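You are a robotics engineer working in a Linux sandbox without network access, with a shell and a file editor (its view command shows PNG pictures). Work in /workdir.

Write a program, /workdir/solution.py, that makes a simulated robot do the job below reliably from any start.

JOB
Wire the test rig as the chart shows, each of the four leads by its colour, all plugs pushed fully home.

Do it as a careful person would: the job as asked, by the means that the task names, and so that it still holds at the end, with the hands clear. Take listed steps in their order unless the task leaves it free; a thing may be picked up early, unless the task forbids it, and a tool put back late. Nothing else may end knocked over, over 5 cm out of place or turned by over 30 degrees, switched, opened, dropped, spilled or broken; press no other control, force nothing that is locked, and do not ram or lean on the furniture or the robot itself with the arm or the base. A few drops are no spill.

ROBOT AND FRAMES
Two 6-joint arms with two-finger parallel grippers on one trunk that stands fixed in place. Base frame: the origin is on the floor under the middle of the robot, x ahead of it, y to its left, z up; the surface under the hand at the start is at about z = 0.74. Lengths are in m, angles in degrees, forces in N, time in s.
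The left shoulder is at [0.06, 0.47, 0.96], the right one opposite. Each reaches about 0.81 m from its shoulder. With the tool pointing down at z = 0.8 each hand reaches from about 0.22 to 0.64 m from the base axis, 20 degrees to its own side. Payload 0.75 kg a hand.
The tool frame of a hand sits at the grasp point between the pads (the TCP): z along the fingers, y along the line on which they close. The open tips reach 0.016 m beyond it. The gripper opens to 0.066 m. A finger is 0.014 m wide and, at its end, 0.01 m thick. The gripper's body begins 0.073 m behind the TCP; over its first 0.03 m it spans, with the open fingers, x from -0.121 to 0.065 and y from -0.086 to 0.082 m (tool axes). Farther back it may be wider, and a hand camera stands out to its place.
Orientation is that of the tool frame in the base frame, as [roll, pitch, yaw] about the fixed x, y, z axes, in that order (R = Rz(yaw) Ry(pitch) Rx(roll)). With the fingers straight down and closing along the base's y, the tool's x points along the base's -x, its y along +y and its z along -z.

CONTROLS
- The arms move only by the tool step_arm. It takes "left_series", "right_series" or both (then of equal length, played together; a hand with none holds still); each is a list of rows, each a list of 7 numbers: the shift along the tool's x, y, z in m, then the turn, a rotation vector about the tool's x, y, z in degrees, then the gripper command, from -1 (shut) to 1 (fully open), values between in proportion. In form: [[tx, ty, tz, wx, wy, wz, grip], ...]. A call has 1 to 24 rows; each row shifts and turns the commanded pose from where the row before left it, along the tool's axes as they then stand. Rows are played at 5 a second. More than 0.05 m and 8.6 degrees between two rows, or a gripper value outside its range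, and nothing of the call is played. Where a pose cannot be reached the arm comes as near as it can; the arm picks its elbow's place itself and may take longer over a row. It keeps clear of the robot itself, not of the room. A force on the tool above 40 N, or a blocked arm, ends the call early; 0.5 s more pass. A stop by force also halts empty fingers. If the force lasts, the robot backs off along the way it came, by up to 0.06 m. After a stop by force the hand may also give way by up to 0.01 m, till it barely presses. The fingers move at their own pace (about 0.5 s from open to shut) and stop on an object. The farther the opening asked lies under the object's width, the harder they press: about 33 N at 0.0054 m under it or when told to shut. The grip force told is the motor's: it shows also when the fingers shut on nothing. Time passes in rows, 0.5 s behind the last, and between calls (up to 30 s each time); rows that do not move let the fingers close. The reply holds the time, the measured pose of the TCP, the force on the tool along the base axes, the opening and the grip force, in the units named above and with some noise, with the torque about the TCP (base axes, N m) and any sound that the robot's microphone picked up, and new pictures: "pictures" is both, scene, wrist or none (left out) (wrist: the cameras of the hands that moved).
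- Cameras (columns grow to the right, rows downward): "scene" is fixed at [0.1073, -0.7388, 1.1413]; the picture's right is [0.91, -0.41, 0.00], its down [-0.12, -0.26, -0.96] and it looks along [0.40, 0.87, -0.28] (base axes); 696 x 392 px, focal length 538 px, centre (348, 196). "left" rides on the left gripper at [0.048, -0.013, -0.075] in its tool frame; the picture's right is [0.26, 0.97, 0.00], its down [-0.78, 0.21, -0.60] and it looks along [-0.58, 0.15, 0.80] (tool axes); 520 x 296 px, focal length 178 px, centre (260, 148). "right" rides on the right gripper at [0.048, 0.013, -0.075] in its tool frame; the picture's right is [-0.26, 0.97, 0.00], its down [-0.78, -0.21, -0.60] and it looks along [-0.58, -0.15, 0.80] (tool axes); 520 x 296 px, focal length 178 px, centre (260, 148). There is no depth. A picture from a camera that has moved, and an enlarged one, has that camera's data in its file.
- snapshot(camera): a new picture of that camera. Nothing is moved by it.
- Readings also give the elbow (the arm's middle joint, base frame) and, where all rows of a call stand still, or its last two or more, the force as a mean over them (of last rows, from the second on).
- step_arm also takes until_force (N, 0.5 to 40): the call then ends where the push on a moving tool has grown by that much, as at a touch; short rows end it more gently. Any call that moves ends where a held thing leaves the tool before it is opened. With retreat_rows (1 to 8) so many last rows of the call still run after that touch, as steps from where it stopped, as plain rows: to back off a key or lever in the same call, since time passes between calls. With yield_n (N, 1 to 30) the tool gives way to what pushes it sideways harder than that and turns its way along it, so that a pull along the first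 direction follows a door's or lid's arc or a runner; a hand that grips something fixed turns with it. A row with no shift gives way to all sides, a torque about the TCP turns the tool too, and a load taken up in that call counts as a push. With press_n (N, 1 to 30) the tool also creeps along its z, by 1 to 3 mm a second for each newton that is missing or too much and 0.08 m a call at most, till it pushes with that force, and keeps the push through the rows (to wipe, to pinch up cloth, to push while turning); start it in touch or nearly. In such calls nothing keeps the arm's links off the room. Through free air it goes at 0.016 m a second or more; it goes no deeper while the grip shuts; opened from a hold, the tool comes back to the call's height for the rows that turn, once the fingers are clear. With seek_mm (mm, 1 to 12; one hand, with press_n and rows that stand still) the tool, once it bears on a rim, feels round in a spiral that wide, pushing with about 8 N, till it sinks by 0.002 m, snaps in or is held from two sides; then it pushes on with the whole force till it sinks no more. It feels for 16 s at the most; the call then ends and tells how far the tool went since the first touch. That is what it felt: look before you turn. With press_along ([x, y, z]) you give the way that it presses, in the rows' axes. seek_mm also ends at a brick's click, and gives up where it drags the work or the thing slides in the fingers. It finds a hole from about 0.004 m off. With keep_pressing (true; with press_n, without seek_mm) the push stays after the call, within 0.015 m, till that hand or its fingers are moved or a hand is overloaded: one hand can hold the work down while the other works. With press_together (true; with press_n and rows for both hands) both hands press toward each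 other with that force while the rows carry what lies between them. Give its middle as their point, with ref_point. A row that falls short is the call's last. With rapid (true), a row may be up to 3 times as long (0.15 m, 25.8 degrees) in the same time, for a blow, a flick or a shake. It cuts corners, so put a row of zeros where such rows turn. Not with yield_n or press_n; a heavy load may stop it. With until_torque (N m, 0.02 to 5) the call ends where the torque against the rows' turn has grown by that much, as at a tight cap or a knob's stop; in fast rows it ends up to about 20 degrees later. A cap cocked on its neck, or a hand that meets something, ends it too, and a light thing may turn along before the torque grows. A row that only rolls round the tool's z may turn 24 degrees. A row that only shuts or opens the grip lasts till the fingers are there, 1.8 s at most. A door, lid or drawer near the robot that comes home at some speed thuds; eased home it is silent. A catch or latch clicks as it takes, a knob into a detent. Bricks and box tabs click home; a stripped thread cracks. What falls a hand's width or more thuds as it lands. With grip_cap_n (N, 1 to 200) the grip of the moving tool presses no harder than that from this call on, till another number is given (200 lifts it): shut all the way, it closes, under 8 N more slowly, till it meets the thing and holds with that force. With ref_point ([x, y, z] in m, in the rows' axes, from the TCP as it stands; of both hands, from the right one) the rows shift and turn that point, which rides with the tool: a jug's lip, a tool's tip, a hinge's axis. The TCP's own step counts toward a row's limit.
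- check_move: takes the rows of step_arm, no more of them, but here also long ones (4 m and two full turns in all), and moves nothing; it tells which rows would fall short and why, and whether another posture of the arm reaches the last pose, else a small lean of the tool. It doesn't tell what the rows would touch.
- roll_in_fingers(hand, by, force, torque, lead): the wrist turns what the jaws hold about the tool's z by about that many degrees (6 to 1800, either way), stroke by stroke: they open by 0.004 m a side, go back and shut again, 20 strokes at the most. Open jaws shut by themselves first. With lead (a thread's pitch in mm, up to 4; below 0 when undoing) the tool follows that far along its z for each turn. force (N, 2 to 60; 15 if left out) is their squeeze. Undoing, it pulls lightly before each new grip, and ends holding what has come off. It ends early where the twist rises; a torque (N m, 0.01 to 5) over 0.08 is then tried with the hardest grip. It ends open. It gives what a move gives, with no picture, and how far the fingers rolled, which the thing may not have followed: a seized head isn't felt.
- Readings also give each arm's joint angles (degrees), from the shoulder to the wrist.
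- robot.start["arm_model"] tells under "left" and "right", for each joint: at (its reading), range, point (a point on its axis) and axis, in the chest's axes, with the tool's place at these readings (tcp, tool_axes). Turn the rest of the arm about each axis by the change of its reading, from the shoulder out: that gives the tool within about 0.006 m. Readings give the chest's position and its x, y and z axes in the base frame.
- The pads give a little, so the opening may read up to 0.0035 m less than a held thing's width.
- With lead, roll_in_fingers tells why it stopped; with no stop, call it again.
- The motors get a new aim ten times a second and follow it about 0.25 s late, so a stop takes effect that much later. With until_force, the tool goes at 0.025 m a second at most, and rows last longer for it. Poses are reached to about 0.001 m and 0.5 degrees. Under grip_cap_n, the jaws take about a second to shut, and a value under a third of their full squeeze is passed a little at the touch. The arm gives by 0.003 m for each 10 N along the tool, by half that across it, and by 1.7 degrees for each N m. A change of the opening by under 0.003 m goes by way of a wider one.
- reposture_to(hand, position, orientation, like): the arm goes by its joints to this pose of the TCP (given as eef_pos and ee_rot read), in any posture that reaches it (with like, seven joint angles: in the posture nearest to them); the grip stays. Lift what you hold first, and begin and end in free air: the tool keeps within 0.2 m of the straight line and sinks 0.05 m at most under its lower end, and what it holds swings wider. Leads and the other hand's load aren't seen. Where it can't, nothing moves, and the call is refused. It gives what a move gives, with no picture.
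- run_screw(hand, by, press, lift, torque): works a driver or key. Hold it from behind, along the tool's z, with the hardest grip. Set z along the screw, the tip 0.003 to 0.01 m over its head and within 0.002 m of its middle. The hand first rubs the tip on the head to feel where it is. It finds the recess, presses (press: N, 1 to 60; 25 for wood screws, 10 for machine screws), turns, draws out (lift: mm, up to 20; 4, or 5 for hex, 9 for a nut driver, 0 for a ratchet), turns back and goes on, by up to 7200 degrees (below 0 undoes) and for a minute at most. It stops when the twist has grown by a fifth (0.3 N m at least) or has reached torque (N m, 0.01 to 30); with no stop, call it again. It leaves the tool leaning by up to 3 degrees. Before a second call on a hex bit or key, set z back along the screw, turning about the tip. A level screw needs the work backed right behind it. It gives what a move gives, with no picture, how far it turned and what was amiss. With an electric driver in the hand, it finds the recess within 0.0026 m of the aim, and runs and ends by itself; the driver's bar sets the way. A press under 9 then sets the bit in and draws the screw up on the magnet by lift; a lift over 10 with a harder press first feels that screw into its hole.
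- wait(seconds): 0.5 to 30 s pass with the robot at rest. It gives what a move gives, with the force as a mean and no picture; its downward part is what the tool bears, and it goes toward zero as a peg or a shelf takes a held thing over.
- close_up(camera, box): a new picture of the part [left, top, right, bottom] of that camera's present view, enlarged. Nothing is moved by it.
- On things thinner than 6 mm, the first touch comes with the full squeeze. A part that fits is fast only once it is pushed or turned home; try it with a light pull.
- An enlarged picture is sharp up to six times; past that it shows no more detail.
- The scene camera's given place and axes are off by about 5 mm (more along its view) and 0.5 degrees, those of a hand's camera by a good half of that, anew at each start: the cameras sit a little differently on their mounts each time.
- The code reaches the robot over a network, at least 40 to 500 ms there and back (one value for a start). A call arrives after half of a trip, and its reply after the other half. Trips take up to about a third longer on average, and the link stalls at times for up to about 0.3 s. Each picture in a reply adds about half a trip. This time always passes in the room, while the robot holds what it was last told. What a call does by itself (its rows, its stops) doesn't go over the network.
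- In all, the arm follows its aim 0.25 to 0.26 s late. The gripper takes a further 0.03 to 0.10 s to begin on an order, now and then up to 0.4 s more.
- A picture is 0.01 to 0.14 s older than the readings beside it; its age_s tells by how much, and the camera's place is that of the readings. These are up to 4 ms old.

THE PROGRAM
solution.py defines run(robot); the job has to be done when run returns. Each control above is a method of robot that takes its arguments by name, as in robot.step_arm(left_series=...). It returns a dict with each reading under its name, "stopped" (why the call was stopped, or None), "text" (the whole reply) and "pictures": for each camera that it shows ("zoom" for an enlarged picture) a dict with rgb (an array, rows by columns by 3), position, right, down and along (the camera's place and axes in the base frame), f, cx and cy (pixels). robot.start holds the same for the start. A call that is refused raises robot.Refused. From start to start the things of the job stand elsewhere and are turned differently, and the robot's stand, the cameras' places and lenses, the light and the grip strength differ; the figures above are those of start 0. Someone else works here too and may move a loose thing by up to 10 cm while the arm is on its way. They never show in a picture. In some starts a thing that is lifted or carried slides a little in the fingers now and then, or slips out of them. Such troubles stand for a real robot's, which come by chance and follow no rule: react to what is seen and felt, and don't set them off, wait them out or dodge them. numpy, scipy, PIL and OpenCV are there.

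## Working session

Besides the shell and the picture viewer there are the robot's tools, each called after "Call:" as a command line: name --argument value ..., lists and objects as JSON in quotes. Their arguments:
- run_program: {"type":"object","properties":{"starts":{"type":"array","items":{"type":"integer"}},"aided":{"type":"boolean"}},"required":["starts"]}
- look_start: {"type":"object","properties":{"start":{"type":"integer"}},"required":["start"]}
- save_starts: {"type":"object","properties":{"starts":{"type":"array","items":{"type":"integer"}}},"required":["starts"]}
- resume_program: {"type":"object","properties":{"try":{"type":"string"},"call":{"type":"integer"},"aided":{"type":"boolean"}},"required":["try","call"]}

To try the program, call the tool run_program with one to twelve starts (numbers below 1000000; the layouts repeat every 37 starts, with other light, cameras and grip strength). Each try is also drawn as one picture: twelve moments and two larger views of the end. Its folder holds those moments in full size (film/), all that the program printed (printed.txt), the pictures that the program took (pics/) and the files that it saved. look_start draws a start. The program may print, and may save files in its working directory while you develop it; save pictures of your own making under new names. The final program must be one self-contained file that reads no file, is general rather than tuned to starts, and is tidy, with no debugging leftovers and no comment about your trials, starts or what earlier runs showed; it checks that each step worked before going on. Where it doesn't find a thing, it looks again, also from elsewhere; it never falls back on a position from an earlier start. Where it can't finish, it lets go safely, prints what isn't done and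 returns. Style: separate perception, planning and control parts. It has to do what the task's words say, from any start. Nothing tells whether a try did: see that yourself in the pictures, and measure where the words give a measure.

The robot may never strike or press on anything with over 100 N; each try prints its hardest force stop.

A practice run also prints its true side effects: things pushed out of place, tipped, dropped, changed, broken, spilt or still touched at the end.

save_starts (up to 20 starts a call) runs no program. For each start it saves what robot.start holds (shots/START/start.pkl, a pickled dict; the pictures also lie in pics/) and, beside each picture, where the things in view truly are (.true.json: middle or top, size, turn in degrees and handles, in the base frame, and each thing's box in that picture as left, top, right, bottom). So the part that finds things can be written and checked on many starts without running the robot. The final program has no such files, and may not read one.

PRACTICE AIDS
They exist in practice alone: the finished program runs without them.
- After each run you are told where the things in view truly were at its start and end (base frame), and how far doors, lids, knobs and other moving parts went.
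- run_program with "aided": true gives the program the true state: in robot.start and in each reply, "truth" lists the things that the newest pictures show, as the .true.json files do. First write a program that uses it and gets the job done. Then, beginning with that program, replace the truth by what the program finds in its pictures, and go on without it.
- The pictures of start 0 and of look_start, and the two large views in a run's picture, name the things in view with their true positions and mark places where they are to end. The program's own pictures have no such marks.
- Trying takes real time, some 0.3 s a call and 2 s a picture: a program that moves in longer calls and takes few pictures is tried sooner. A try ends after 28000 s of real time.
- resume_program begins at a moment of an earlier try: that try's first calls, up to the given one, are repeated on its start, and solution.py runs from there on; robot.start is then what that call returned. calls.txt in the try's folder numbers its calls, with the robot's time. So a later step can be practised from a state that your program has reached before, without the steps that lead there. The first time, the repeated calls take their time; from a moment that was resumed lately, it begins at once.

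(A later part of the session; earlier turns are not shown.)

Call:
run_program --starts '[0,2]'

```text
start 0: the program ran to its end; ended at 1268 s after 834 calls; force stops 7, the hardest at 47 N; side effects: none; picture: runs/018_start0/film.png
truly, at the start (base frame, m): red test lead middle [0.322, 0.224, 0.743]; red banana plug middle [0.403, 0.304, 0.745], turned -62.0 degrees; red banana plug middle [0.433, 0.247, 0.745], turned -62.0 degrees; black test lead middle [0.28, 0.035, 0.743]; black banana plug middle [0.355, 0.121, 0.745], turned -58.0 degrees; black banana plug middle [0.391, 0.067, 0.745], turned -57.0 degrees; white test lead middle [0.229, 0.05, 0.775]; white wide plug middle [0.325, 0.071, 0.744], turned -98.0 degrees; white narrow plug middle [0.323, 0.0, 0.744], turned -101.0 degrees; orange test lead middle [0.269, -0.094, 0.742]; orange wide plug middle [0.381, -0.074, 0.744], turned -91.0 degrees; orange narrow plug middle [0.369, -0.13, 0.743], turned -90.0 degrees; black contact bar middle [0.385, 0.44, 0.751], turned -90.0 degrees; yellow torch module middle [0.45, 0.44, 0.751], turned -90.0 degrees; small mid-frame middle [0.371, -0.436, 0.754], turned -90.0 degrees; green charger board middle [0.385, 0.51, 0.755], turned -90.0 degrees
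truly, at the end (base frame, m): red test lead middle [0.337, 0.206, 0.763]; red banana plug middle [0.444, 0.225, 0.78], turned -95.0 degrees; red banana plug middle [0.435, 0.244, 0.745], turned -60.0 degrees; black test lead middle [0.339, 0.126, 0.762]; black banana plug middle [0.444, 0.185, 0.78], turned -90.0 degrees; black banana plug middle [0.444, 0.064, 0.78], turned -90.0 degrees; white test lead middle [0.339, -0.023, 0.762]; white wide plug middle [0.442, 0.021, 0.78], turned -92.0 degrees; white narrow plug middle [0.442, -0.066, 0.78], turned -90.0 degrees; orange test lead middle [0.34, -0.16, 0.763]; orange wide plug middle [0.442, -0.106, 0.781], turned -90.0 degrees; orange narrow plug middle [0.442, -0.215, 0.78], turned -90.0 degrees; small mid-frame middle [0.371, -0.436, 0.754], turned -90.0 degrees; black contact bar middle [0.385, 0.44, 0.751], turned -90.0 degrees; green charger board middle [0.385, 0.51, 0.755], turned -90.0 degrees; pocketed screen frame middle [0.371, -0.528, 0.754], turned -90.0 degrees
black lead to DC SUPPLY -: the plug has slid too far in the fingers
red lead to DC SUPPLY +: the plug is not where it was seen
red lead to DC SUPPLY +: the left arm was stopped: stopped in row 3 (left hand): the force on the tool passed its limit at 40 N (the readings are from after the stop); the commanded pose is now the measured one
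red lead to BOOT JIG +: the left arm was stopped: stopped in row 1 (left hand): the force on the tool passed its limit at 40 N (the readings are from after the stop); the commanded pose is now the measured one
red lead to BOOT JIG +: the left arm was stopped: stopped in row 1 (left hand): the force on the tool passed its limit at 40 N (the readings are from after the stop); the commanded pose is now the measured one
red lead to DC SUPPLY +: the plug is not where it was seen
red lead to BOOT JIG +: the left arm was stopped: stopped in row 1 (left hand): the force on the tool passed its limit at 40 N (the readings are from after the stop); the commanded pose is now the measured one
red lead to DC SUPPLY +: the plug is not where it was seen
red lead to DC SUPPLY +: the left arm was stopped: stopped in row 1 (left hand): the force on the tool passed its limit at 47 N (the readings are from after the stop); the commanded pose is now the measured one
red lead to DC SUPPLY +: the left arm was stopped: stopped in row 3 (left hand): the force on the tool passed its limit at 44 N (the readings are from after the stop); the commanded pose is now the measured one
red lead to DC SUPPLY +: the left arm was stopped: stopped in row 1 (left hand): the force on the tool passed its limit at 40 N (the readings are from after the stop); the commanded pose is now the measured one
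black lead to BOOT JIG -: no hand reaches the plug
black lead to DC SUPPLY -: no hand reaches the plug
black lead to BOOT JIG -: no hand reaches the plug
black lead to DC SUPPLY -: no hand reaches the plug
black lead to BOOT JIG -: no hand reaches the plug
black lead to DC SUPPLY -: the plug is not where it was seen
black lead to BOOT JIG -: no hand reaches the plug
black lead to BOOT JIG -: no hand reaches the plug
black lead to BOOT JIG -: no hand reaches the plug
black lead to DC SUPPLY -: the plug is not where it was seen
black lead to BOOT JIG -: no hand reaches the plug
black lead to DC SUPPLY -: the plug is not where it was seen
black lead to DC SUPPLY -: the plug is not where it was seen
Not done: BOOT JIG -, DC SUPPLY +, DC SUPPLY -

start 2: the program ran to its end; ended at 902 s after 658 calls; force stops 3, the hardest at 40 N; side effects: none; picture: runs/018_start2/film.png
truly, at the start (base frame, m): red test lead middle [0.287, 0.12, 0.743]; red banana plug middle [0.383, 0.176, 0.745], turned -77.0 degrees; red banana plug middle [0.405, 0.112, 0.745], turned -83.0 degrees; black test lead middle [0.303, 0.143, 0.746]; black banana plug middle [0.398, 0.151, 0.745], turned 106.0 degrees; black banana plug middle [0.405, 0.091, 0.746], turned 59.0 degrees; white test lead middle [0.306, 0.024, 0.742]; white wide plug middle [0.414, 0.009, 0.744], turned -111.0 degrees; white narrow plug middle [0.389, -0.049, 0.743], turned -114.0 degrees; orange test lead middle [0.278, -0.2, 0.742]; orange wide plug middle [0.344, -0.11, 0.744], turned -53.0 degrees; orange narrow plug middle [0.382, -0.162, 0.743], turned -53.0 degrees; small mid-frame middle [0.421, -0.386, 0.754], turned -90.0 degrees; black contact bar middle [0.435, 0.49, 0.751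], turned -90.0 degrees; yellow torch module middle [0.5, 0.49, 0.751], turned -90.0 degrees; yellow-banded battery middle [0.567, -0.386, 0.753], turned -90.0 degrees
truly, at the end (base frame, m): red test lead middle [0.389, 0.213, 0.761]; red banana plug middle [0.494, 0.275, 0.78], turned -90.0 degrees; red banana plug middle [0.494, 0.154, 0.78], turned -91.0 degrees; black test lead middle [0.402, 0.176, 0.767]; black banana plug middle [0.494, 0.235, 0.78], turned 90.0 degrees; black banana plug middle [0.494, 0.114, 0.78], turned 90.0 degrees; white test lead middle [0.389, 0.027, 0.762]; white wide plug middle [0.492, 0.071, 0.78], turned -94.0 degrees; white narrow plug middle [0.492, -0.018, 0.78], turned -84.0 degrees; orange test lead middle [0.427, -0.066, 0.772]; orange wide plug middle [0.49, -0.056, 0.781], turned -90.0 degrees; orange narrow plug middle [0.492, -0.164, 0.78], turned -92.0 degrees; small mid-frame middle [0.421, -0.386, 0.754], turned -90.0 degrees; pocketed screen frame middle [0.421, -0.478, 0.754], turned -90.0 degrees; black contact bar middle [0.435, 0.49, 0.751], turned -90.0 degrees; green charger board middle [0.435, 0.56, 0.755], turned -90.0 degrees
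black lead to BOOT JIG -: the left arm was stopped: stopped in row 1 (left hand): the force on the tool passed its limit at 40 N (the readings are from after the stop); the commanded pose is now the measured one
red lead to BOOT JIG +: the left arm was stopped: stopped in row 1 (left hand): the force on the tool passed its limit at 40 N (the readings are from after the stop); the commanded pose is now the measured one
white lead to METER IN: the right arm was stopped: stopped in row 4 (right hand): the force on the tool passed its limit at 40 N (the readings are from after the stop); the commanded pose is now the measured one
white lead to DC SUPPLY USB: the plug has slid too far in the fingers
black lead to DC SUPPLY -: no hand reaches the plug
black lead to DC SUPPLY -: the plug is not where it was seen
black lead to BOOT JIG -: the plug is not where it was seen
black lead to DC SUPPLY -: the plug is not where it was seen
black lead to BOOT JIG -: the plug is not where it was seen
black lead to DC SUPPLY -: the plug is not where it was seen
black lead to BOOT JIG -: the plug is not where it was seen
black lead to DC SUPPLY -: the plug is not where it was seen
black lead to BOOT JIG -: the plug is not where it was seen
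black lead to DC SUPPLY -: the plug is not where it was seen
black lead to BOOT JIG -: the plug is not where it was seen
black lead to DC SUPPLY -: the plug is not where it was seen
white lead to METER IN: the plug is not where it was seen
black lead to BOOT JIG -: the plug is not where it was seen
white lead to METER IN: the plug is not where it was seen
white lead to METER IN: the plug is not where it was seen
white lead to METER IN: the plug is not where it was seen
white lead to METER IN: the plug is not where it was seen
white lead to METER IN: the plug is not where it was seen
Not done: BOOT JIG -, DC SUPPLY -, METER IN
```

```bash
cd /workdir; ls; wc -l dev/src/*.py; cat dev/src/a_geometry.py dev/src/b_models.py
```

```text
dev
pics
runs
shots
solution.py
start0
view
   88 dev/src/a_geometry.py
  152 dev/src/b_models.py
  145 dev/src/c_fit.py
   78 dev/src/d_silhouette.py
  150 dev/src/e_plugs.py
  117 dev/src/k_kinematics.py
  126 dev/src/l_plan.py
  136 dev/src/m_arm.py
   83 dev/src/n_eye.py
  165 dev/src/o_hand.py
  177 dev/src/z_job.py
 1417 total
"""Wire the test rig: pick up each plug, steer it to its socket by sight and push it home.

Parts: geometry, models of the things, perception, planning, control, and the job itself.
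Lengths are in metres and angles in radians unless a name or comment says otherwise.
"""
from collections import Counter, namedtuple

import cv2
import numpy as np
from scipy.spatial.transform import Rotation

MM = 1e-3
DEG = np.pi / 180
HANDS = ("left", "right")


# ======================================================================================
# Geometry
# ======================================================================================

def turn(vector):
    """Rotation matrix of a rotation vector."""
    return cv2.Rodrigues(np.array(vector, float))[0]


def turn_vector(matrix):
    return Rotation.from_matrix(matrix[:3, :3]).as_rotvec()


def frame(position=(0, 0, 0), rotation=np.eye(3)):
    pose = np.eye(4)
    pose[:3, :3], pose[:3, 3] = rotation, position
    return pose


def square_frame(position, rotation):
    """A frame whose axes are put exactly at right angles."""
    return frame(position, Rotation.from_matrix(rotation).as_matrix())


def inverse(pose):
    return frame(-pose[:3, :3].T @ pose[:3, 3], pose[:3, :3].T)


def carry(pose, points):
    """Points given in a frame, expressed in that frame's parent."""
    return np.asarray(points) @ pose[:3, :3].T + pose[:3, 3]


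def nudge(step):
    """Frame of a six-vector: shift, then rotation vector."""
    return frame(step[:3], turn(step[3:]))


def gap(target, pose):
    """Six-vector from a pose to a target, along the parent's axes."""
    return np.r_[target[:3, 3] - pose[:3, 3], turn_vector(target[:3, :3] @ pose[:3, :3].T)]


def moved(pose, step):
    """A pose shifted and turned about its own origin, along the parent's axes."""
    step = np.r_[step, 0, 0, 0]
    return frame(pose[:3, 3] + step[:3], turn(step[3:6]) @ pose[:3, :3])


def flat(x, y, z, yaw):
    return frame((x, y, z), turn((0, 0, yaw)))


def heading(pose):
    return np.arctan2(pose[1, 0], pose[0, 0])


def wrap(angle):
    return (angle + np.pi) % (2 * np.pi) - np.pi


def unit(vectors):
    return vectors / (np.linalg.norm(vectors, axis=-1, keepdims=True) + 1e-12)


def spread(mm, degrees):
    """Six-vector of standard deviations."""
    return np.r_[np.broadcast_to(mm, 3) * MM, np.broadcast_to(degrees, 3) * DEG]


def grid(*axes):
    return np.stack(np.meshgrid(*axes, indexing="ij"), -1).reshape(-1, len(axes))
# ======================================================================================
# Models of the things (sizes in mm)
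# ======================================================================================

# The rig's frame lies on the bench under the middle of the supply's front: x into the
# devices, y to the left, z up. A plug's frame lies in its shoulder, x along its nose.
BENCH_Z = 0.74
SOCKET_Z = 40
Device = namedtuple("Device", "y width height depth")
DEVICES = {"jig": Device(145, 84, 56, 99), "supply": Device(0, 130, 66, 127),
           "meter": Device(-146, 84, 56, 65), "phone": Device(-275, 64, 45, 139)}
Socket = namedtuple("Socket", "device y kind")
SOCKETS = {"BOOT JIG +": Socket("jig", 20, "banana"), "BOOT JIG -": Socket("jig", -20, "banana"),
           "DC SUPPLY +": Socket("supply", 44, "banana"), "DC SUPPLY -": Socket("supply", 4, "banana"),
           "DC SUPPLY USB": Socket("supply", -40, "wide"), "METER IN": Socket("meter", 20, "narrow"),
           "METER OUT": Socket("meter", -20, "wide"), "PHONE PORT": Socket("phone", 0, "narrow")}
CHART = {"red": ("BOOT JIG +", "DC SUPPLY +"), "black": ("BOOT JIG -", "DC SUPPLY -"),
         "white": ("DC SUPPLY USB", "METER IN"), "orange": ("METER OUT", "PHONE PORT")}
COLOUR_OF = {name: colour for colour, names in CHART.items() for name in names}

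DEVICE_SOLIDS = [grid([0, depth], [y - width / 2, y + width / 2], [0, height]) * MM
                 for y, width, height, depth in DEVICES.values()]

# Printed strokes under a socket, by the last word of its name: y0, z0, y1, z1.
STROKES = {
    "+": [(0, 20.5, 0, 23), (0, 26, 0, 28.5), (1.5, 24.5, 4, 24.5), (-1.5, 24.5, -4, 24.5)],
    "-": [(-4.8, 23.8, 4.8, 23.8)],
    "USB": [(12.2, 22, 12.2, 28), (6.2, 22, 6.2, 28), (-6, 20, -6, 28), (10.3, 20.1, 8.1, 20.1),
            (1.5, 27.7, -1.5, 27.7), (1.5, 20.2, -1.5, 20.2), (-7.5, 27.7, -10, 27.7), (-7.5, 20.2, -10, 20.2)],
    "IN": [(5.1, 19.5, 5.1, 28), (1.4, 19.5, 1.4, 24), (-5, 23.5, -5, 28), (0.2, 27, -3.8, 20.5)],
    "OUT": [(12.4, 22, 12.4, 25.5), (5.4, 22, 5.4, 25.5), (2.2, 22, 2.2, 28), (-3.8, 22, -3.8, 26),
            (-9.5, 19.5, -9.5, 26), (10, 27.6, 8, 27.6), (10, 19.8, 8, 19.8), (0.3, 19.8, -1.9, 19.8),
            (-6.5, 27.4, -8, 27.4), (-11, 27.4, -13, 27.4)],
    "PORT": []}
OUTLINES = {"wide": (14.0, 6.35), "narrow": (10.2, 4.35)}
RING_RADII = (7.7, 2.8)

Shape = namedtuple("Shape", "length width height corner nose nose_width nose_height")
SHAPES = {"wide": Shape(26.1, 16.1, 8.05, 2.4, 9, 12, 4.5), "narrow": Shape(24.3, 12.25, 6.65, 2.4, 6.5, 8.2, 2.6),
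          "banana": Shape(28, 9.3, 9.3, 2.7, 15, 3.7, 3.7)}
SLEEVE = 8

# Marks are points on edges and printed lines. Across an edge the colour, weighted by
# `tint`, rises toward `side`; a line of the given `width` stands out by that colour.
# With the tint ANY every change of colour counts.
Marks = namedtuple("Marks", "point along side tint width")
BRIGHT, METAL, ANY = (0.3, 0.35, 0.35), (0, -0.5, -0.5), (0, 0, 0)


def pick(marks, chosen):
    return Marks(*(column[chosen] for column in marks))


def joined(parts):
    return Marks(*(np.concatenate(column) for column in zip(*parts)))


def edge(start, end, side, tint=BRIGHT, width=0.0, pitch=3.0):
    start, end = np.array(start, float), np.array(end, float)
    count = max(2, int(np.linalg.norm(end - start) / pitch))
    share = (np.arange(count)[:, None] + 0.5) / count
    return Marks((start + share * (end - start)) * MM,
                 *(np.tile(np.array(v, float), (count, 1)) for v in (unit(end - start), side, tint)),
                 np.full(count, width * MM))


def stroke(y0, z0, y1, z1, width):
    return edge((0, y0, z0), (0, y1, z1), unit(np.array([0, z0 - z1, y1 - y0], float)), width=width, pitch=1.5)


def socket_pose(name):
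    socket = SOCKETS[name]
    return frame(np.array([0, DEVICES[socket.device].y + socket.y, SOCKET_Z]) * MM)


def socket_marks(name):
    y, kind = socket_pose(name)[1, 3] / MM, SOCKETS[name].kind
    parts = [stroke(y + y0, z0, y + y1, z1, 2.1) for y0, z0, y1, z1 in STROKES[name.split()[-1]]]
    if kind == "banana":
        for radius in RING_RADII:
            ends = np.linspace(0, 2 * np.pi, int(3 + 2 * radius))
            ys, zs = y + 1.01 * radius * np.cos(ends), SOCKET_Z + 1.01 * radius * np.sin(ends)
            parts += [stroke(ys[i], zs[i], ys[i + 1], zs[i + 1], 0.8) for i in range(len(ends) - 1)]
    else:
        w, h = np.array(OUTLINES[kind]) / 2
        for sign in (-1, 1):
            parts.append(stroke(y - w + 1, SOCKET_Z + sign * h, y + w - 1, SOCKET_Z + sign * h, 0.8))
            parts.append(stroke(y + sign * w, SOCKET_Z - h + 1, y + sign * w, SOCKET_Z + h - 1, 0.8))
    return parts


def device_marks(name):
    y, width, height, _ = DEVICES[name]
    if name == "phone":
        pink = (-0.8, 0.8, 0)
        parts = [edge((1.5, y - 25, 44.8), (1.5, y + 25, 44.8), (0, 0, 1), pink),
                 edge((0.6, y - 25, 35.6), (0.6, y + 25, 35.6), (0, 0, -1), pink),
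                 edge((0.7, y - 25, 3.2), (0.7, y + 25, 3.2), (0, 0, -1))]
        for sign in (-1, 1):
            parts += [edge((1, y + sign * 25.5, 4), (1, y + sign * 25.5, 30), (0, sign, 0)),
                      edge((6, y + sign * 28, 0), (6, y + sign * 45, 0), (0, 0, -1), (-0.5, 1, 0))]
        return parts
    tint = {"jig": (0, 0.3, 0.7), "supply": BRIGHT, "meter": (0.4, 0.6, 0)}[name]
    left, right = y + width / 2, y - width / 2
    return [edge((0, left, height), (0, right, height), (0, 0, 1), tint),
            edge((0, left, 0), (0, right, 0), (0, 0, -1)),
            edge((0, left, 0), (0, left, height), (0, 1, 0), tint),
            edge((0, right, 0), (0, right, height), (0, -1, 0), tint)]


def rig_marks(devices=tuple(DEVICES)):
    return joined([part for name in devices for part in device_marks(name)]
                  + [part for name, socket in SOCKETS.items() if socket.device in devices
                     for part in socket_marks(name)])


RIG_MARKS = rig_marks()

# Colour weights that rise from a lead's colour to the mat, its shadows and the dark panels.
TINTS = {"red": (-0.8, 0.8, 0), "orange": (-0.6, 0.1, 0.6), "white": (-1, 1.2, -0.6), "black": (0.1, 0.6, 0.1)}
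MAT = np.array([160.0, 195.0, 168.0])


def section(x, width, height, corner, facets=1):
    """Corners of a cross-section: a rectangle whose corners are cut in so many facets."""
    angles = np.linspace(0, np.pi / 2, facets + 1)
    quarter = np.array([width, height]) / 2 + corner * (np.c_[np.cos(angles), np.sin(angles)] - 1)
    return np.array([(x, sy * y, sz * z) for sy in (-1, 1) for sz in (-1, 1) for y, z in quarter]) * MM


def plug_solids(kind):
    """Corners of a plug's body, nose and cable sleeve."""
    length, width, height, corner, nose, nose_width, nose_height = SHAPES[kind]
    facets, nose_corner = (1, 1.1) if kind == "banana" else (2, 0.1)
    return (np.r_[section(-length + 0.15, width, height, corner, facets), section(-0.15, width, height, corner, facets)],
            np.r_[section(0, nose_width, nose_height, nose_corner), section(nose - 1.4, nose_width, nose_height, nose_corner),
                  section(nose, nose_width - 1.3, nose_height - 1.3, 0.6 * nose_corner)],
            np.r_[section(-length, 5.6, 5.6, 2.8, 2), section(-length - SLEEVE, 4.6, 4.6, 2.3, 2)])


PLUG_SOLIDS = {kind: plug_solids(kind) for kind in SHAPES}

# A finger as convex solids in the tool's frame, y counted outward from its gripping edge.
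FINGER = [np.array(corners) * MM for corners in (
    [(-1.6, 0, 15.3), (8.9, 0, 15.3), (-30.6, 8.3, -60), (-30.6, 25, -60), (15.6, 4.4, -25), (15.6, 21.7, -25)],
    [(x, y, z) for y in (7, 27.5)
     for x, z in ((22, -58), (27, -52), (27, -46), (22, -40), (17, -39), (-7, -35), (-7, -65))],
    [(x, y, z) for x, z, outer in ((25, -70, 23.5), (17, -49, 27.5), (-17, -70, 23.5)) for y in (8, outer)])]


def finger_solids(opening):
    return [(corners + (0, opening / 2, 0)) * (1, side, 1) for corners in FINGER for side in (1, -1)]
```

```bash
cd /workdir; cat dev/src/m_arm.py dev/src/n_eye.py
```

```text
# ======================================================================================
# Control: one arm
# ======================================================================================

FULL_OPENING = 0.066


class Trouble(Exception):
    """A step did not work."""


def between(start, end, step, angle):
    """Poses on the straight way from one pose to another, without the first."""
    way = gap(end, start)
    count = int(max(np.linalg.norm(way[:3]) / step, np.linalg.norm(way[3:]) / angle)) + 1
    return [moved(start, way * (k + 1) / count) for k in range(count)]


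def line_weights(way, along, aside, angle):
    """Weights of a six-vector, from tolerances along a line and across it (mm) and for turns (degrees)."""
    weights = np.diag(1 / spread(aside, angle))
    weights[:3, :3] += (1 / along - 1 / aside) / MM * np.outer(unit(way), unit(way))
    return weights


class Arm:
    """Moves one hand. Targets are true poses in the rig's frame.

    Friction holds a joint until its command runs ahead by the joint's slack; `lead` is how
    much of that slack is taken up, and to which side.
    """
    SAG = np.array([0, -0.35, 0.05, 0, 0, 0]) * DEG

    def __init__(self, robot, side):
        self.robot, self.side = robot, side
        self.kinematics = Kinematics(robot.start, side)
        self.calibration = Calibration(self.kinematics)
        self.take(robot.start)
        self.aim, self.grip, self.lead, self.sounds = self.reading, 1.0, np.zeros(6), ""

    def take(self, reply):
        self.reply = reply
        self.joints = np.array(reply[self.side + "_joint angles"])[MOVING_JOINTS] * DEG
        self.reading, self.jacobian = self.kinematics.chain(self.joints)
        self.opening = reply[self.side + "_gripper_width"]

    @property
    def pose(self):
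        return self.calibration.true_pose(self.reading)

    @property
    def slack(self):
        reach = np.linalg.norm((self.reading[:3, 3] - self.kinematics.points[1])[:2])
        return np.array([0.15, 0.35 + 1.4 * reach, 0.4, 0.2, 0.22, 0.25]) * DEG

    def margin(self, pose):
        return self.kinematics.margin(self.calibration.reading_for(pose))

    def play(self, aims, **options):
        """Send the commanded pose through `aims`."""
        for first in range(0, len(aims), 24):
            rows, path, before = [], [self.aim] + aims[first:first + 24], self.joints
            for start, end in zip(path, path[1:]):
                step = gap(inverse(start) @ end, np.eye(4))
                rows.append([*step[:3].tolist(), *(step[3:] / DEG).tolist(), self.grip])
            self.take(self.robot.step_arm(**{self.side + "_series": rows, "pictures": "none", **options}))
            self.aim, self.sounds = path[-1], self.sounds + str(self.reply.get("heard", ""))
            if self.reply["stopped"]:
                self.aim, self.lead = self.reading, np.zeros(6)
                raise Trouble(f"the {self.side} arm was stopped: {self.reply['stopped']}")
            self.track_slack(path, self.joints - before)

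    def track_slack(self, path, went):
        commands = [joints for joints in map(self.kinematics.joints, path) if joints is not None]
        steps = wrap(np.diff(commands, axis=0)) if len(commands) > 1 else np.zeros((1, 6))
        for step in steps:
            self.lead = np.clip(self.lead + step, -self.slack, self.slack)
        if len(steps) == 1:
            sliding = (went * steps[0] > 0) & (np.abs(went) > 0.15 * DEG) & (np.abs(went) > 0.5 * np.abs(steps[0]))
            self.lead = np.where(sliding, np.sign(went) * self.slack, self.lead)

    def travel(self, *targets, step=0.03):
        """Go in straight lines through these poses, with each joint's slack taken up ahead of it."""
        poses, aims, before, lead = [self.reading], [self.aim], self.joints, self.lead
        for target in targets:
            poses += between(poses[-1], self.calibration.reading_for(target), step, 6 * DEG)
        for pose in poses[1:]:
            joints = self.kinematics.joints(pose)
            if joints is not None:
                lead, before = np.clip(lead + 6 * wrap(joints - before), -self.slack, self.slack), joints
                pose = moved(pose, self.kinematics.chain(joints)[1] @ (lead + self.SAG))
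            aims += between(aims[-1], pose, 0.048, 8.4 * DEG)
        self.play(aims[1:])

    def miss(self, target, tip):
        """From the frame `tip` on the tool to where it is with the tool at `target`."""
        return gap(target @ tip, self.pose @ tip)

    def correct(self, miss, weights, tip):
        """One small move of the frame `tip` on the tool, which spares joints a reversal where it can."""
        jacobian = self.jacobian.copy()
        jacobian[:3] += np.cross(jacobian[3:].T, self.reading[:3, :3] @ tip[:3, 3]).T
        rows = weights @ np.kron(np.eye(2), self.calibration.rig[:3, :3].T) @ jacobian
        freedom = np.full(6, 4 * DEG)
        for _ in range(3):
            step = np.linalg.solve(rows.T @ rows + np.diag(freedom ** -2), rows.T @ weights @ miss)
            take_up = np.sign(step) * self.slack - self.lead
            freedom = np.where(np.abs(step) < 0.2 * np.abs(take_up), 1e-5, freedom)
        step = step + np.where(freedom > 1e-5, take_up, 0)
        commanded = self.kinematics.joints(self.aim)
        if commanded is None:
            raise Trouble(f"the {self.side} arm does not reach")
        aim = moved(self.aim, gap(self.kinematics.chain(commanded + step)[0], self.kinematics.chain(commanded)[0]))
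        self.play(between(self.aim, aim, 0.04, 8 * DEG))

    def strain(self, axis):
        """How far the commanded place lies beyond the measured one; the push grows with it."""
        return (self.aim - self.reading)[:3, 3] @ self.calibration.rig[:3, axis]

    def press(self, newtons, rows, sideways):
        """Push toward the devices with a set force, giving way to more than the `sideways` force."""
        along = self.aim[:3, :3].T @ self.calibration.rig[:3, 0]
        self.play([self.aim] * rows, press_n=newtons, press_along=along.tolist(), yield_n=sideways)

    def ease_off(self):
        """End a push. Pressing shifts the commanded pose, so that is reckoned anew."""
        self.press(1, 3, 1)
        self.lead = np.zeros(6)
        self.aim = moved(self.reading, self.jacobian @ self.SAG)

    def ask_opening(self, opening):
        self.grip = float(np.clip(2 * opening / FULL_OPENING - 1, -1, 1))

    def set_opening(self, opening):
        self.ask_opening(opening)
        self.play([self.aim])
# ======================================================================================
# Control: the camera on a hand
# ======================================================================================

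class Eye:
    """Takes a hand's pictures and keeps its arm's calibration true by them."""

    def __init__(self, arm):
        picture = Picture(arm.robot.start["pictures"][arm.side])
        self.arm, self.gains, self.located = arm, 1.0, False
        self.size, self.focal, self.centre = picture.size, picture.focal, picture.centre
        self.mount, self.mount_known = inverse(arm.reading) @ picture.given_pose, False
        self.find_mount(picture)

    @property
    def pose(self):
        return self.arm.pose @ self.mount

    def find_mount(self, picture):
        fit = fit_mount(picture, self.mount, self.arm.opening)
        if fit.share > 0.7:
            self.mount, self.mount_known = inverse(fit.pose), True

    def mask(self, picture, on_tool=(), in_rig=(), margin=0.012):
        solids = [carry(inverse(self.mount), solid) for solid in on_tool]
        picture.hide(solids + [carry(inverse(self.pose), solid) for solid in in_rig], margin)

    def close(self, point, zoom):
        """An enlarged picture round a point of the rig's frame."""
        point, half = carry(inverse(self.pose), point), self.size / zoom / 2
        middle = np.clip(point[:2] / point[2] * self.focal + self.centre, half, self.size - half)
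        box = np.round(np.r_[middle - half, middle + half]).astype(int).tolist()
        return Picture(self.arm.robot.close_up(camera=self.arm.side, box=box)["pictures"]["zoom"], self.gains)

    def look(self, carried=()):
        """Take a picture and correct the arm's calibration by it. Returns whether the rig showed."""
        self.arm.play([self.arm.aim], pictures="wrist")
        picture = Picture(self.arm.reply["pictures"][self.arm.side], self.gains)
        if not self.mount_known and self.arm.opening > 0.05:
            self.find_mount(picture)
        self.mask(picture, finger_solids(self.arm.opening) + list(carried))
        found = self.located and self.locate(picture, False) or self.locate(picture, True)
        self.located |= found
        mat = mat_colour(picture, self.pose)
        if mat is not None:
            self.gains = self.gains * MAT / mat
        return found

    def locate(self, picture, search):
        arm, guess, start = self.arm, inverse(self.pose), None
        pivot = guess @ frame(arm.pose[:3, 3])
        if search:
            turns = grid(*[np.arange(-9, 9.1, 1.5) * DEG] * 3)
            poses = np.array([pivot @ frame(rotation=turn(vector)) @ inverse(pivot) @ guess for vector in turns])
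            start = poses[edge_scores(picture, poses, RIG_MARKS, 2.5).argmax()]
        fit = fit_pose([picture], lambda *_: RIG_MARKS, pivot, guess, arm.calibration.uncertainty(arm.reading),
                       (0.05, 0.04, 0.03, 0.02, 0.012, 0.007, 0.004), start)
        found = fit.share > 0.55 and fit.count > 50
        if found:
            arm.calibration.update(arm.reading, inverse(self.mount @ fit.pose), fit.covariance)
        return found

    def loose_plugs(self, picture, colours, plugged):
        seated = [carry(socket_pose(name), np.concatenate(PLUG_SOLIDS[SOCKETS[name].kind])) for name in plugged]
        self.mask(picture, finger_solids(self.arm.opening), DEVICE_SOLIDS + seated, 0.006)
        return find_plugs(picture, colour_maps(picture), self.pose, colours)

    def held_pose(self, plug):
        """The pose on the tool of a plug that was last known to be held as `plug`, or None."""
        picture = self.close((self.arm.pose @ plug.pose @ middle_of(plug.kind))[:3, 3], 3)
        nearer_finger = finger_solids(self.arm.opening)[int(self.mount[1, 3] < 0)::2]
        self.mask(picture, nearer_finger, margin=0.002)
        fits = [fit_held(picture, inverse(self.mount) @ plug.pose, plug.kind, plug.colour, False)]
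        if fits[0].share < 0.85:
            fits.append(fit_held(picture, inverse(self.mount) @ plug.pose, plug.kind, plug.colour, True))
        best = max(fits, key=lambda fit: fit.share)
        return self.mount @ best.pose if best.share > 0.6 else None

    def gaps(self, names):
        """How far the plugs in these neighbouring sockets stand out from home; None for an empty socket."""
        picture = self.close(np.mean([socket_pose(name)[:3, 3] for name in names], 0) - (0.015, 0, 0), 3)
        self.mask(picture, finger_solids(self.arm.opening), margin=0.004)
        return {name: fit_seated(picture, self.pose, name) for name in names}
```

```bash
cd /workdir; cat dev/src/o_hand.py dev/src/z_job.py
```

```text
# ======================================================================================
# Control: what a hand does with a plug
# ======================================================================================

class Hand:
    DOWN = np.array([0.0, 0.0, -1.0])
    # Where to aim, beside and above a socket's middle, in one try after another.
    AIMS = np.array([(0, 0), (0, 0), (0, 1), (0, -1), (1, 0), (-1, 0)]) * MM

    def __init__(self, robot, side):
        self.side, self.parked = side, False
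        self.arm = Arm(robot, side)
        self.eye = Eye(self.arm)
        self.held, self.lean = None, 0.0

    def go(self, target):
        """Move the empty hand there, over the devices and the leads."""
        self.parked, here = False, self.arm.pose
        ways = [moved(pose, (0, 0, TRAVEL_Z - pose[2, 3])) for pose in (here, target) if pose[2, 3] < TRAVEL_Z]
        self.arm.travel(*ways, target, step=0.035)

    def park(self):
        if not self.parked:
            place = frame((0.33, 0.42 if self.side == "left" else -0.42, 1.0), tool_axes(0, 0))
            self.go(inverse(self.arm.calibration.rig) @ place)
            self.parked = True

    def look_down(self, x, y, height):
        self.arm.ask_opening(FULL_OPENING)
        self.go(view_pose(self.side, x, y, height))
        return self.eye.look()

    def hover(self, plug, lean):
        """Go over a plug and look at the rig from there."""
        self.arm.ask_opening(SHAPES[plug.kind].width * MM + 0.02)
        self.go(levelled(plug.pose) @ hover_on(plug.kind, lean))
        self.eye.look()

    def pick(self, plug, lean):
        """Lower the fingers round a plug and shut them."""
        arm, width = self.arm, SHAPES[plug.kind].width * MM
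        left, right = np.clip(np.array(plug.room) - 0.005, 0.0025, 0.006)
        target = levelled(plug.pose) @ moved(grip_on(plug.kind, lean), (0, (left - right) / 2, 0))
        arm.ask_opening(width + left + right)
        arm.travel(moved(target, (0, 0, 0.02)), step=0.012)
        if self.lower(target) > 0.006:
            raise Trouble("the fingers came down on something")
        pose = inverse(arm.pose) @ plug.pose
        pose[1, 3] = 0
        arm.set_opening(0)
        self.held, self.lean = plug._replace(pose=pose), lean
        self.check_grip()

    def lower(self, target):
        """Creep down to a pose or until something bears the hand. Returns the height that is left."""
        arm, tip, free = self.arm, frame((0, 0, 0.013)), None
        for _ in range(20):
            miss = arm.miss(target, tip)
            height, aside = -miss[2], np.linalg.norm(miss[:2])
            if free is None or height > 0.011:
                free = arm.strain(2)
            if height < 0.0008 or free - arm.strain(2) > 0.004:
                break
            step = 0.8 * miss
            step[2] = -0.001 if aside > 0.002 and 0.008 < height < 0.014 else -min(0.004, height + 0.0003)
            arm.correct(step, line_weights(self.DOWN, 2, 0.6, 1.2), tip)
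        return -arm.miss(target, tip)[2]

    def check_grip(self):
        if not -0.0036 < self.arm.opening - SHAPES[self.held.kind].width * MM < 0.0015:
            self.held = None
            raise Trouble("the plug is not in the fingers")

    def look_at_held(self, name):
        """Locate the rig and the plug in the fingers, and make sure that it can still be pushed home."""
        self.check_grip()
        if not self.eye.look([carry(self.held.pose, np.concatenate(PLUG_SOLIDS[self.held.kind]))]):
            raise Trouble("the rig does not show")
        pose = self.eye.held_pose(self.held)
        if pose is None:
            raise Trouble("the plug does not show in the fingers")
        self.held = self.held._replace(pose=pose)
        home = self.holding_at(socket_pose(name))
        if self.arm.margin(home) < -5 * DEG or not hand_is_clear(home, self.arm.opening, self.arm.calibration.rig):
            raise Trouble("the plug has slid too far in the fingers")

    def holding_at(self, pose):
        """The tool pose that puts the held plug at `pose`."""
        return pose @ inverse(self.held.pose)

    def carry_to(self, target):
        ways = [moved(pose, (min(CARRY_X - pose[0, 3], 0), 0, CARRY_Z - pose[2, 3])) for pose in (self.arm.pose, target)]
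        self.arm.travel(*ways, target, step=0.015)
        self.check_grip()

    def approach(self, name, depth):
        """Where the held plug's tip is to be, from a socket's mouth, at each depth.

        The way follows the camera's line of sight, along which the pictures tell least.
        """
        tool = self.holding_at(socket_pose(name))
        sight = tool[:3, :3] @ (self.held.pose @ tip_of(self.held.kind) - self.eye.mount)[:3, 3]
        slope = np.maximum(sight[1:] / sight[0], -0.85)
        return np.r_[depth, slope * (depth if depth < 0 else depth / 2)]

    def glide(self, name, aim, goal):
        """Steer the held plug's tip toward a socket until it is `goal` deep or meets something."""
        arm, tip, free = self.arm, self.held.pose @ tip_of(self.held.kind), None
        mouth = self.holding_at(moved(before_socket(name, 0), (0, *aim)))
        way = unit(self.approach(name, -1)) * -1
        for _ in range(25):
            miss = arm.miss(mouth, tip)
            depth = -miss[0]
            if free is None or depth < -0.004:
                free = arm.strain(0)
            if depth > goal or arm.strain(0) - free > 0.005:
                return
            aside = miss[:3] + self.approach(name, depth)
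            aside -= way * (aside @ way)
            stride = 0.004 if depth < -0.011 else 0.0007 if np.abs(aside).max() > 0.0008 and depth > -0.004 else 0.0016
            ahead = self.approach(name, depth + stride) - self.approach(name, depth)
            arm.correct(np.r_[0.8 * aside + ahead, 0.8 * miss[3:]], line_weights(way, 1.5, 0.3, 0.7), tip)

    def push_home(self, name):
        """Push the plug into a socket. True if it has snapped in and goes no deeper."""
        arm, home, done = self.arm, self.holding_at(socket_pose(name)), False
        miss = arm.miss(home, self.held.pose)
        for newtons in (16, 16, 22, 22):
            arm.press(newtons, 9, 3)
            before, miss = miss, arm.miss(home, self.held.pose)
            snapped = "snap" in arm.sounds
            done = snapped and miss[0] < 0.005 and before[0] - miss[0] < 0.001
            if done or not snapped and np.abs(miss[1:3]).max() > 0.004:
                break
        arm.ease_off()
        return done

    def insert(self, name):
        for aim in self.AIMS:
            start = self.holding_at(moved(before_socket(name, 0), self.approach(name, -STANDOFF)))
            self.carry_to(start)
            self.arm.sounds = ""
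            for goal in (-0.006, 0.0025):
                self.look_at_held(name)
                self.glide(name, aim, goal)
            if self.push_home(name):
                return
            self.draw_back(name)
        raise Trouble("the plug does not go in")

    def draw_back(self, name):
        depth = -self.arm.miss(self.holding_at(before_socket(name, 0)), self.held.pose)[0]
        self.arm.travel(moved(self.arm.pose, (-max(depth, 0) - 0.012, 0, 0)), step=0.006)

    def lay_down(self, pose):
        target = pose @ grip_on(self.held.kind, self.lean)
        self.carry_to(moved(target, (0, 0, 0.02)))
        self.lower(target)
        self.held = None

    def let_go(self):
        """Open the fingers a little and lift them clear."""
        self.arm.set_opening(max(self.arm.opening, 0.009) + 0.015)
        self.held = None
        self.arm.travel(moved(self.arm.pose, (-0.008, 0, 0.04)), step=0.01)
# ======================================================================================
# The job
# ======================================================================================

class Job:
    """Keeps track of the plugs and works through the chart."""

    FIRST_VIEWS = [(-0.09, 0.14), (-0.09, -0.06), (-0.09, -0.25)]
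    MORE_VIEWS = [(x, y) for x in (-0.06, -0.17) for y in (0.3, 0.17, 0.04, -0.09, -0.22, -0.35)]
    TRIES = 7
    ROUNDS = 4

    def __init__(self, robot):
        self.robot, self.rig, self.hands = robot, None, [Hand(robot, side) for side in HANDS]
        self.seen, self.plugged, self.failures = [], [], Counter()

    @property
    def wanted(self):
        return [name for name in SOCKETS if name not in self.plugged and self.failures[name] < self.TRIES]

    def use(self, hand):
        for other in self.hands:
            if other is not hand:
                other.park()
        return hand

    def hand_near(self, x, y):
        across = carry(self.rig, (x, y, 0))[1] + 0.08 * (self.hands[1].parked - self.hands[0].parked)
        return self.use(self.hands[int(across < 0)])

    def locate_rig(self):
        reply = self.robot.start
        for _ in range(4):
            self.rig = find_rig(Picture(reply["pictures"]["scene"]))
            if self.rig is not None:
                break
            self.use(None)
            reply = self.robot.snapshot(camera="scene")
        else:
            raise Trouble("the test rig does not show")
        for hand in self.hands:
            hand.arm.calibration.rig = self.rig

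    def survey(self, x, y):
        """Look at the mat round a place and bring the list of loose plugs up to date."""
        hand = self.hand_near(x, y)
        hand.look_down(x, y, 0.2)
        picture = hand.eye.close((x - 0.01, y, 0), 2)
        colours = [colour for colour, names in CHART.items() if not set(names) <= set(self.plugged)]
        found = hand.eye.loose_plugs(picture, colours, self.plugged)
        self.seen = [plug for plug in self.seen if not in_view(picture, hand.eye.pose, plug)]
        self.note(found)

    def note(self, found):
        plugs, self.seen = sorted(found + self.seen, key=lambda plug: -plug.score), []
        for plug in plugs:
            same = [other for other in self.seen if other.colour == plug.colour]
            loose = sum(name not in self.plugged for name in CHART[plug.colour])
            if len(same) < loose and all(apart(plug, other) > 0.008 for other in same):
                self.seen.append(plug)

    def next_move(self):
        """A plug and its socket; looks all over the mat while there is none."""
        for place in [None] + self.MORE_VIEWS:
            if place:
                self.survey(*place)
            move = choose_move(self.seen, self.wanted, self.plugged, self.failures)
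            if move:
                return move
        return None

    def plan(self, hands, plug, name):
        """A grasp, and the place where the plug is first to be laid down if no grasp leads to its socket."""
        grasp = plan_connection(hands, plug, name)
        plan = (grasp, None) if grasp else plan_relay(hands, plug, name, self.seen)
        if plan is None:
            raise Trouble("no hand reaches the plug")
        return plan

    def look_closer(self, hand, plug, lean):
        """The plug as it shows from just above."""
        hand.hover(plug, lean)
        found = hand.eye.loose_plugs(hand.eye.close(spine(plug)[2], 2.5), [plug.colour], self.plugged)
        for other in found:
            if other.kind == plug.kind and np.linalg.norm(spine(other) - spine(plug), axis=1).max() < 0.02:
                return other
        raise Trouble("the plug is not where it was seen")

    def connect(self, plug, name):
        self.seen = [other for other in self.seen if other is not plug]
        grasp, _ = self.plan(self.hands, plug, name)
        hand = self.use(grasp.hand)
        plug = self.look_closer(hand, plug, grasp.lean)
        grasp, place = self.plan([hand], plug, name)
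        try:
            hand.pick(plug, grasp.lean)
            if place is None:
                hand.insert(name)
                self.plugged.append(name)
            else:
                hand.lay_down(place)
        finally:
            self.free(hand, name)

    def free(self, hand, name):
        """Leave the hand empty and clear; a plug that is not in its socket goes back on the mat."""
        try:
            if hand.held and name not in self.plugged:
                hand.check_grip()
                hand.lay_down(resting_places(hand.held, name, self.seen)[0].pose)
        finally:
            hand.let_go()

    def attempt(self, name, step, *arguments):
        try:
            step(*arguments)
        except Trouble as trouble:
            self.failures[name] += 1
            print(f"{COLOUR_OF[name]} lead to {name}: {trouble}")

    def connect_all(self):
        while self.wanted:
            move = self.next_move()
            if move is None:
                break
            plug, name = move
            self.attempt(name, self.connect, plug, name)
            if self.wanted:
                others = [other for other in self.seen if other.colour == plug.colour]
                x, y, _ = spine(others[0] if others and name in self.plugged else plug)[4]
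                self.seen = [other for other in self.seen if other.colour != plug.colour]
                self.survey(np.clip(x, -0.13, -0.08), y)

    def reseat(self, name, out):
        """Take hold of a plug that stands out of its socket, and push it home."""
        plug = Plug(COLOUR_OF[name], SOCKETS[name].kind, moved(socket_pose(name), (-out, 0, 0)))
        grasp = plan_grasp(self.hands, plug, [socket_pose(name)])
        if grasp is None:
            raise Trouble("no hand reaches the plug")
        hand = self.use(grasp.hand)
        hand.hover(plug, grasp.lean)
        try:
            hand.pick(plug, grasp.lean)
            hand.push_home(name)
        finally:
            hand.let_go()

    def inspect(self):
        """Look at every socket and push in what stands out. True if all plugs were found home."""
        gaps = {}
        for device, (y, *_) in DEVICES.items():
            hand = self.hand_near(0, y * MM)
            hand.look_down(0, y * MM, 0.16)
            gaps.update(hand.eye.gaps([name for name, socket in SOCKETS.items() if socket.device == device]))
        self.plugged = [name for name, out in gaps.items() if out is not None]
        standing_out = [name for name in self.plugged if gaps[name] > 0.002]
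        for name in standing_out:
            self.attempt(name, self.reseat, name, gaps[name])
        self.home = [name for name in self.plugged if name not in standing_out]
        return len(self.home) == len(SOCKETS)

    def work(self):
        self.locate_rig()
        for place in self.FIRST_VIEWS:
            self.survey(*place)
        for _ in range(self.ROUNDS):
            self.connect_all()
            if self.inspect():
                break


def run(robot):
    job = Job(robot)
    job.work()
    job.use(None)
    missing = [name for name in SOCKETS if name not in job.home]
    print("Not done: " + ", ".join(missing) if missing else "All eight plugs are home.")
```

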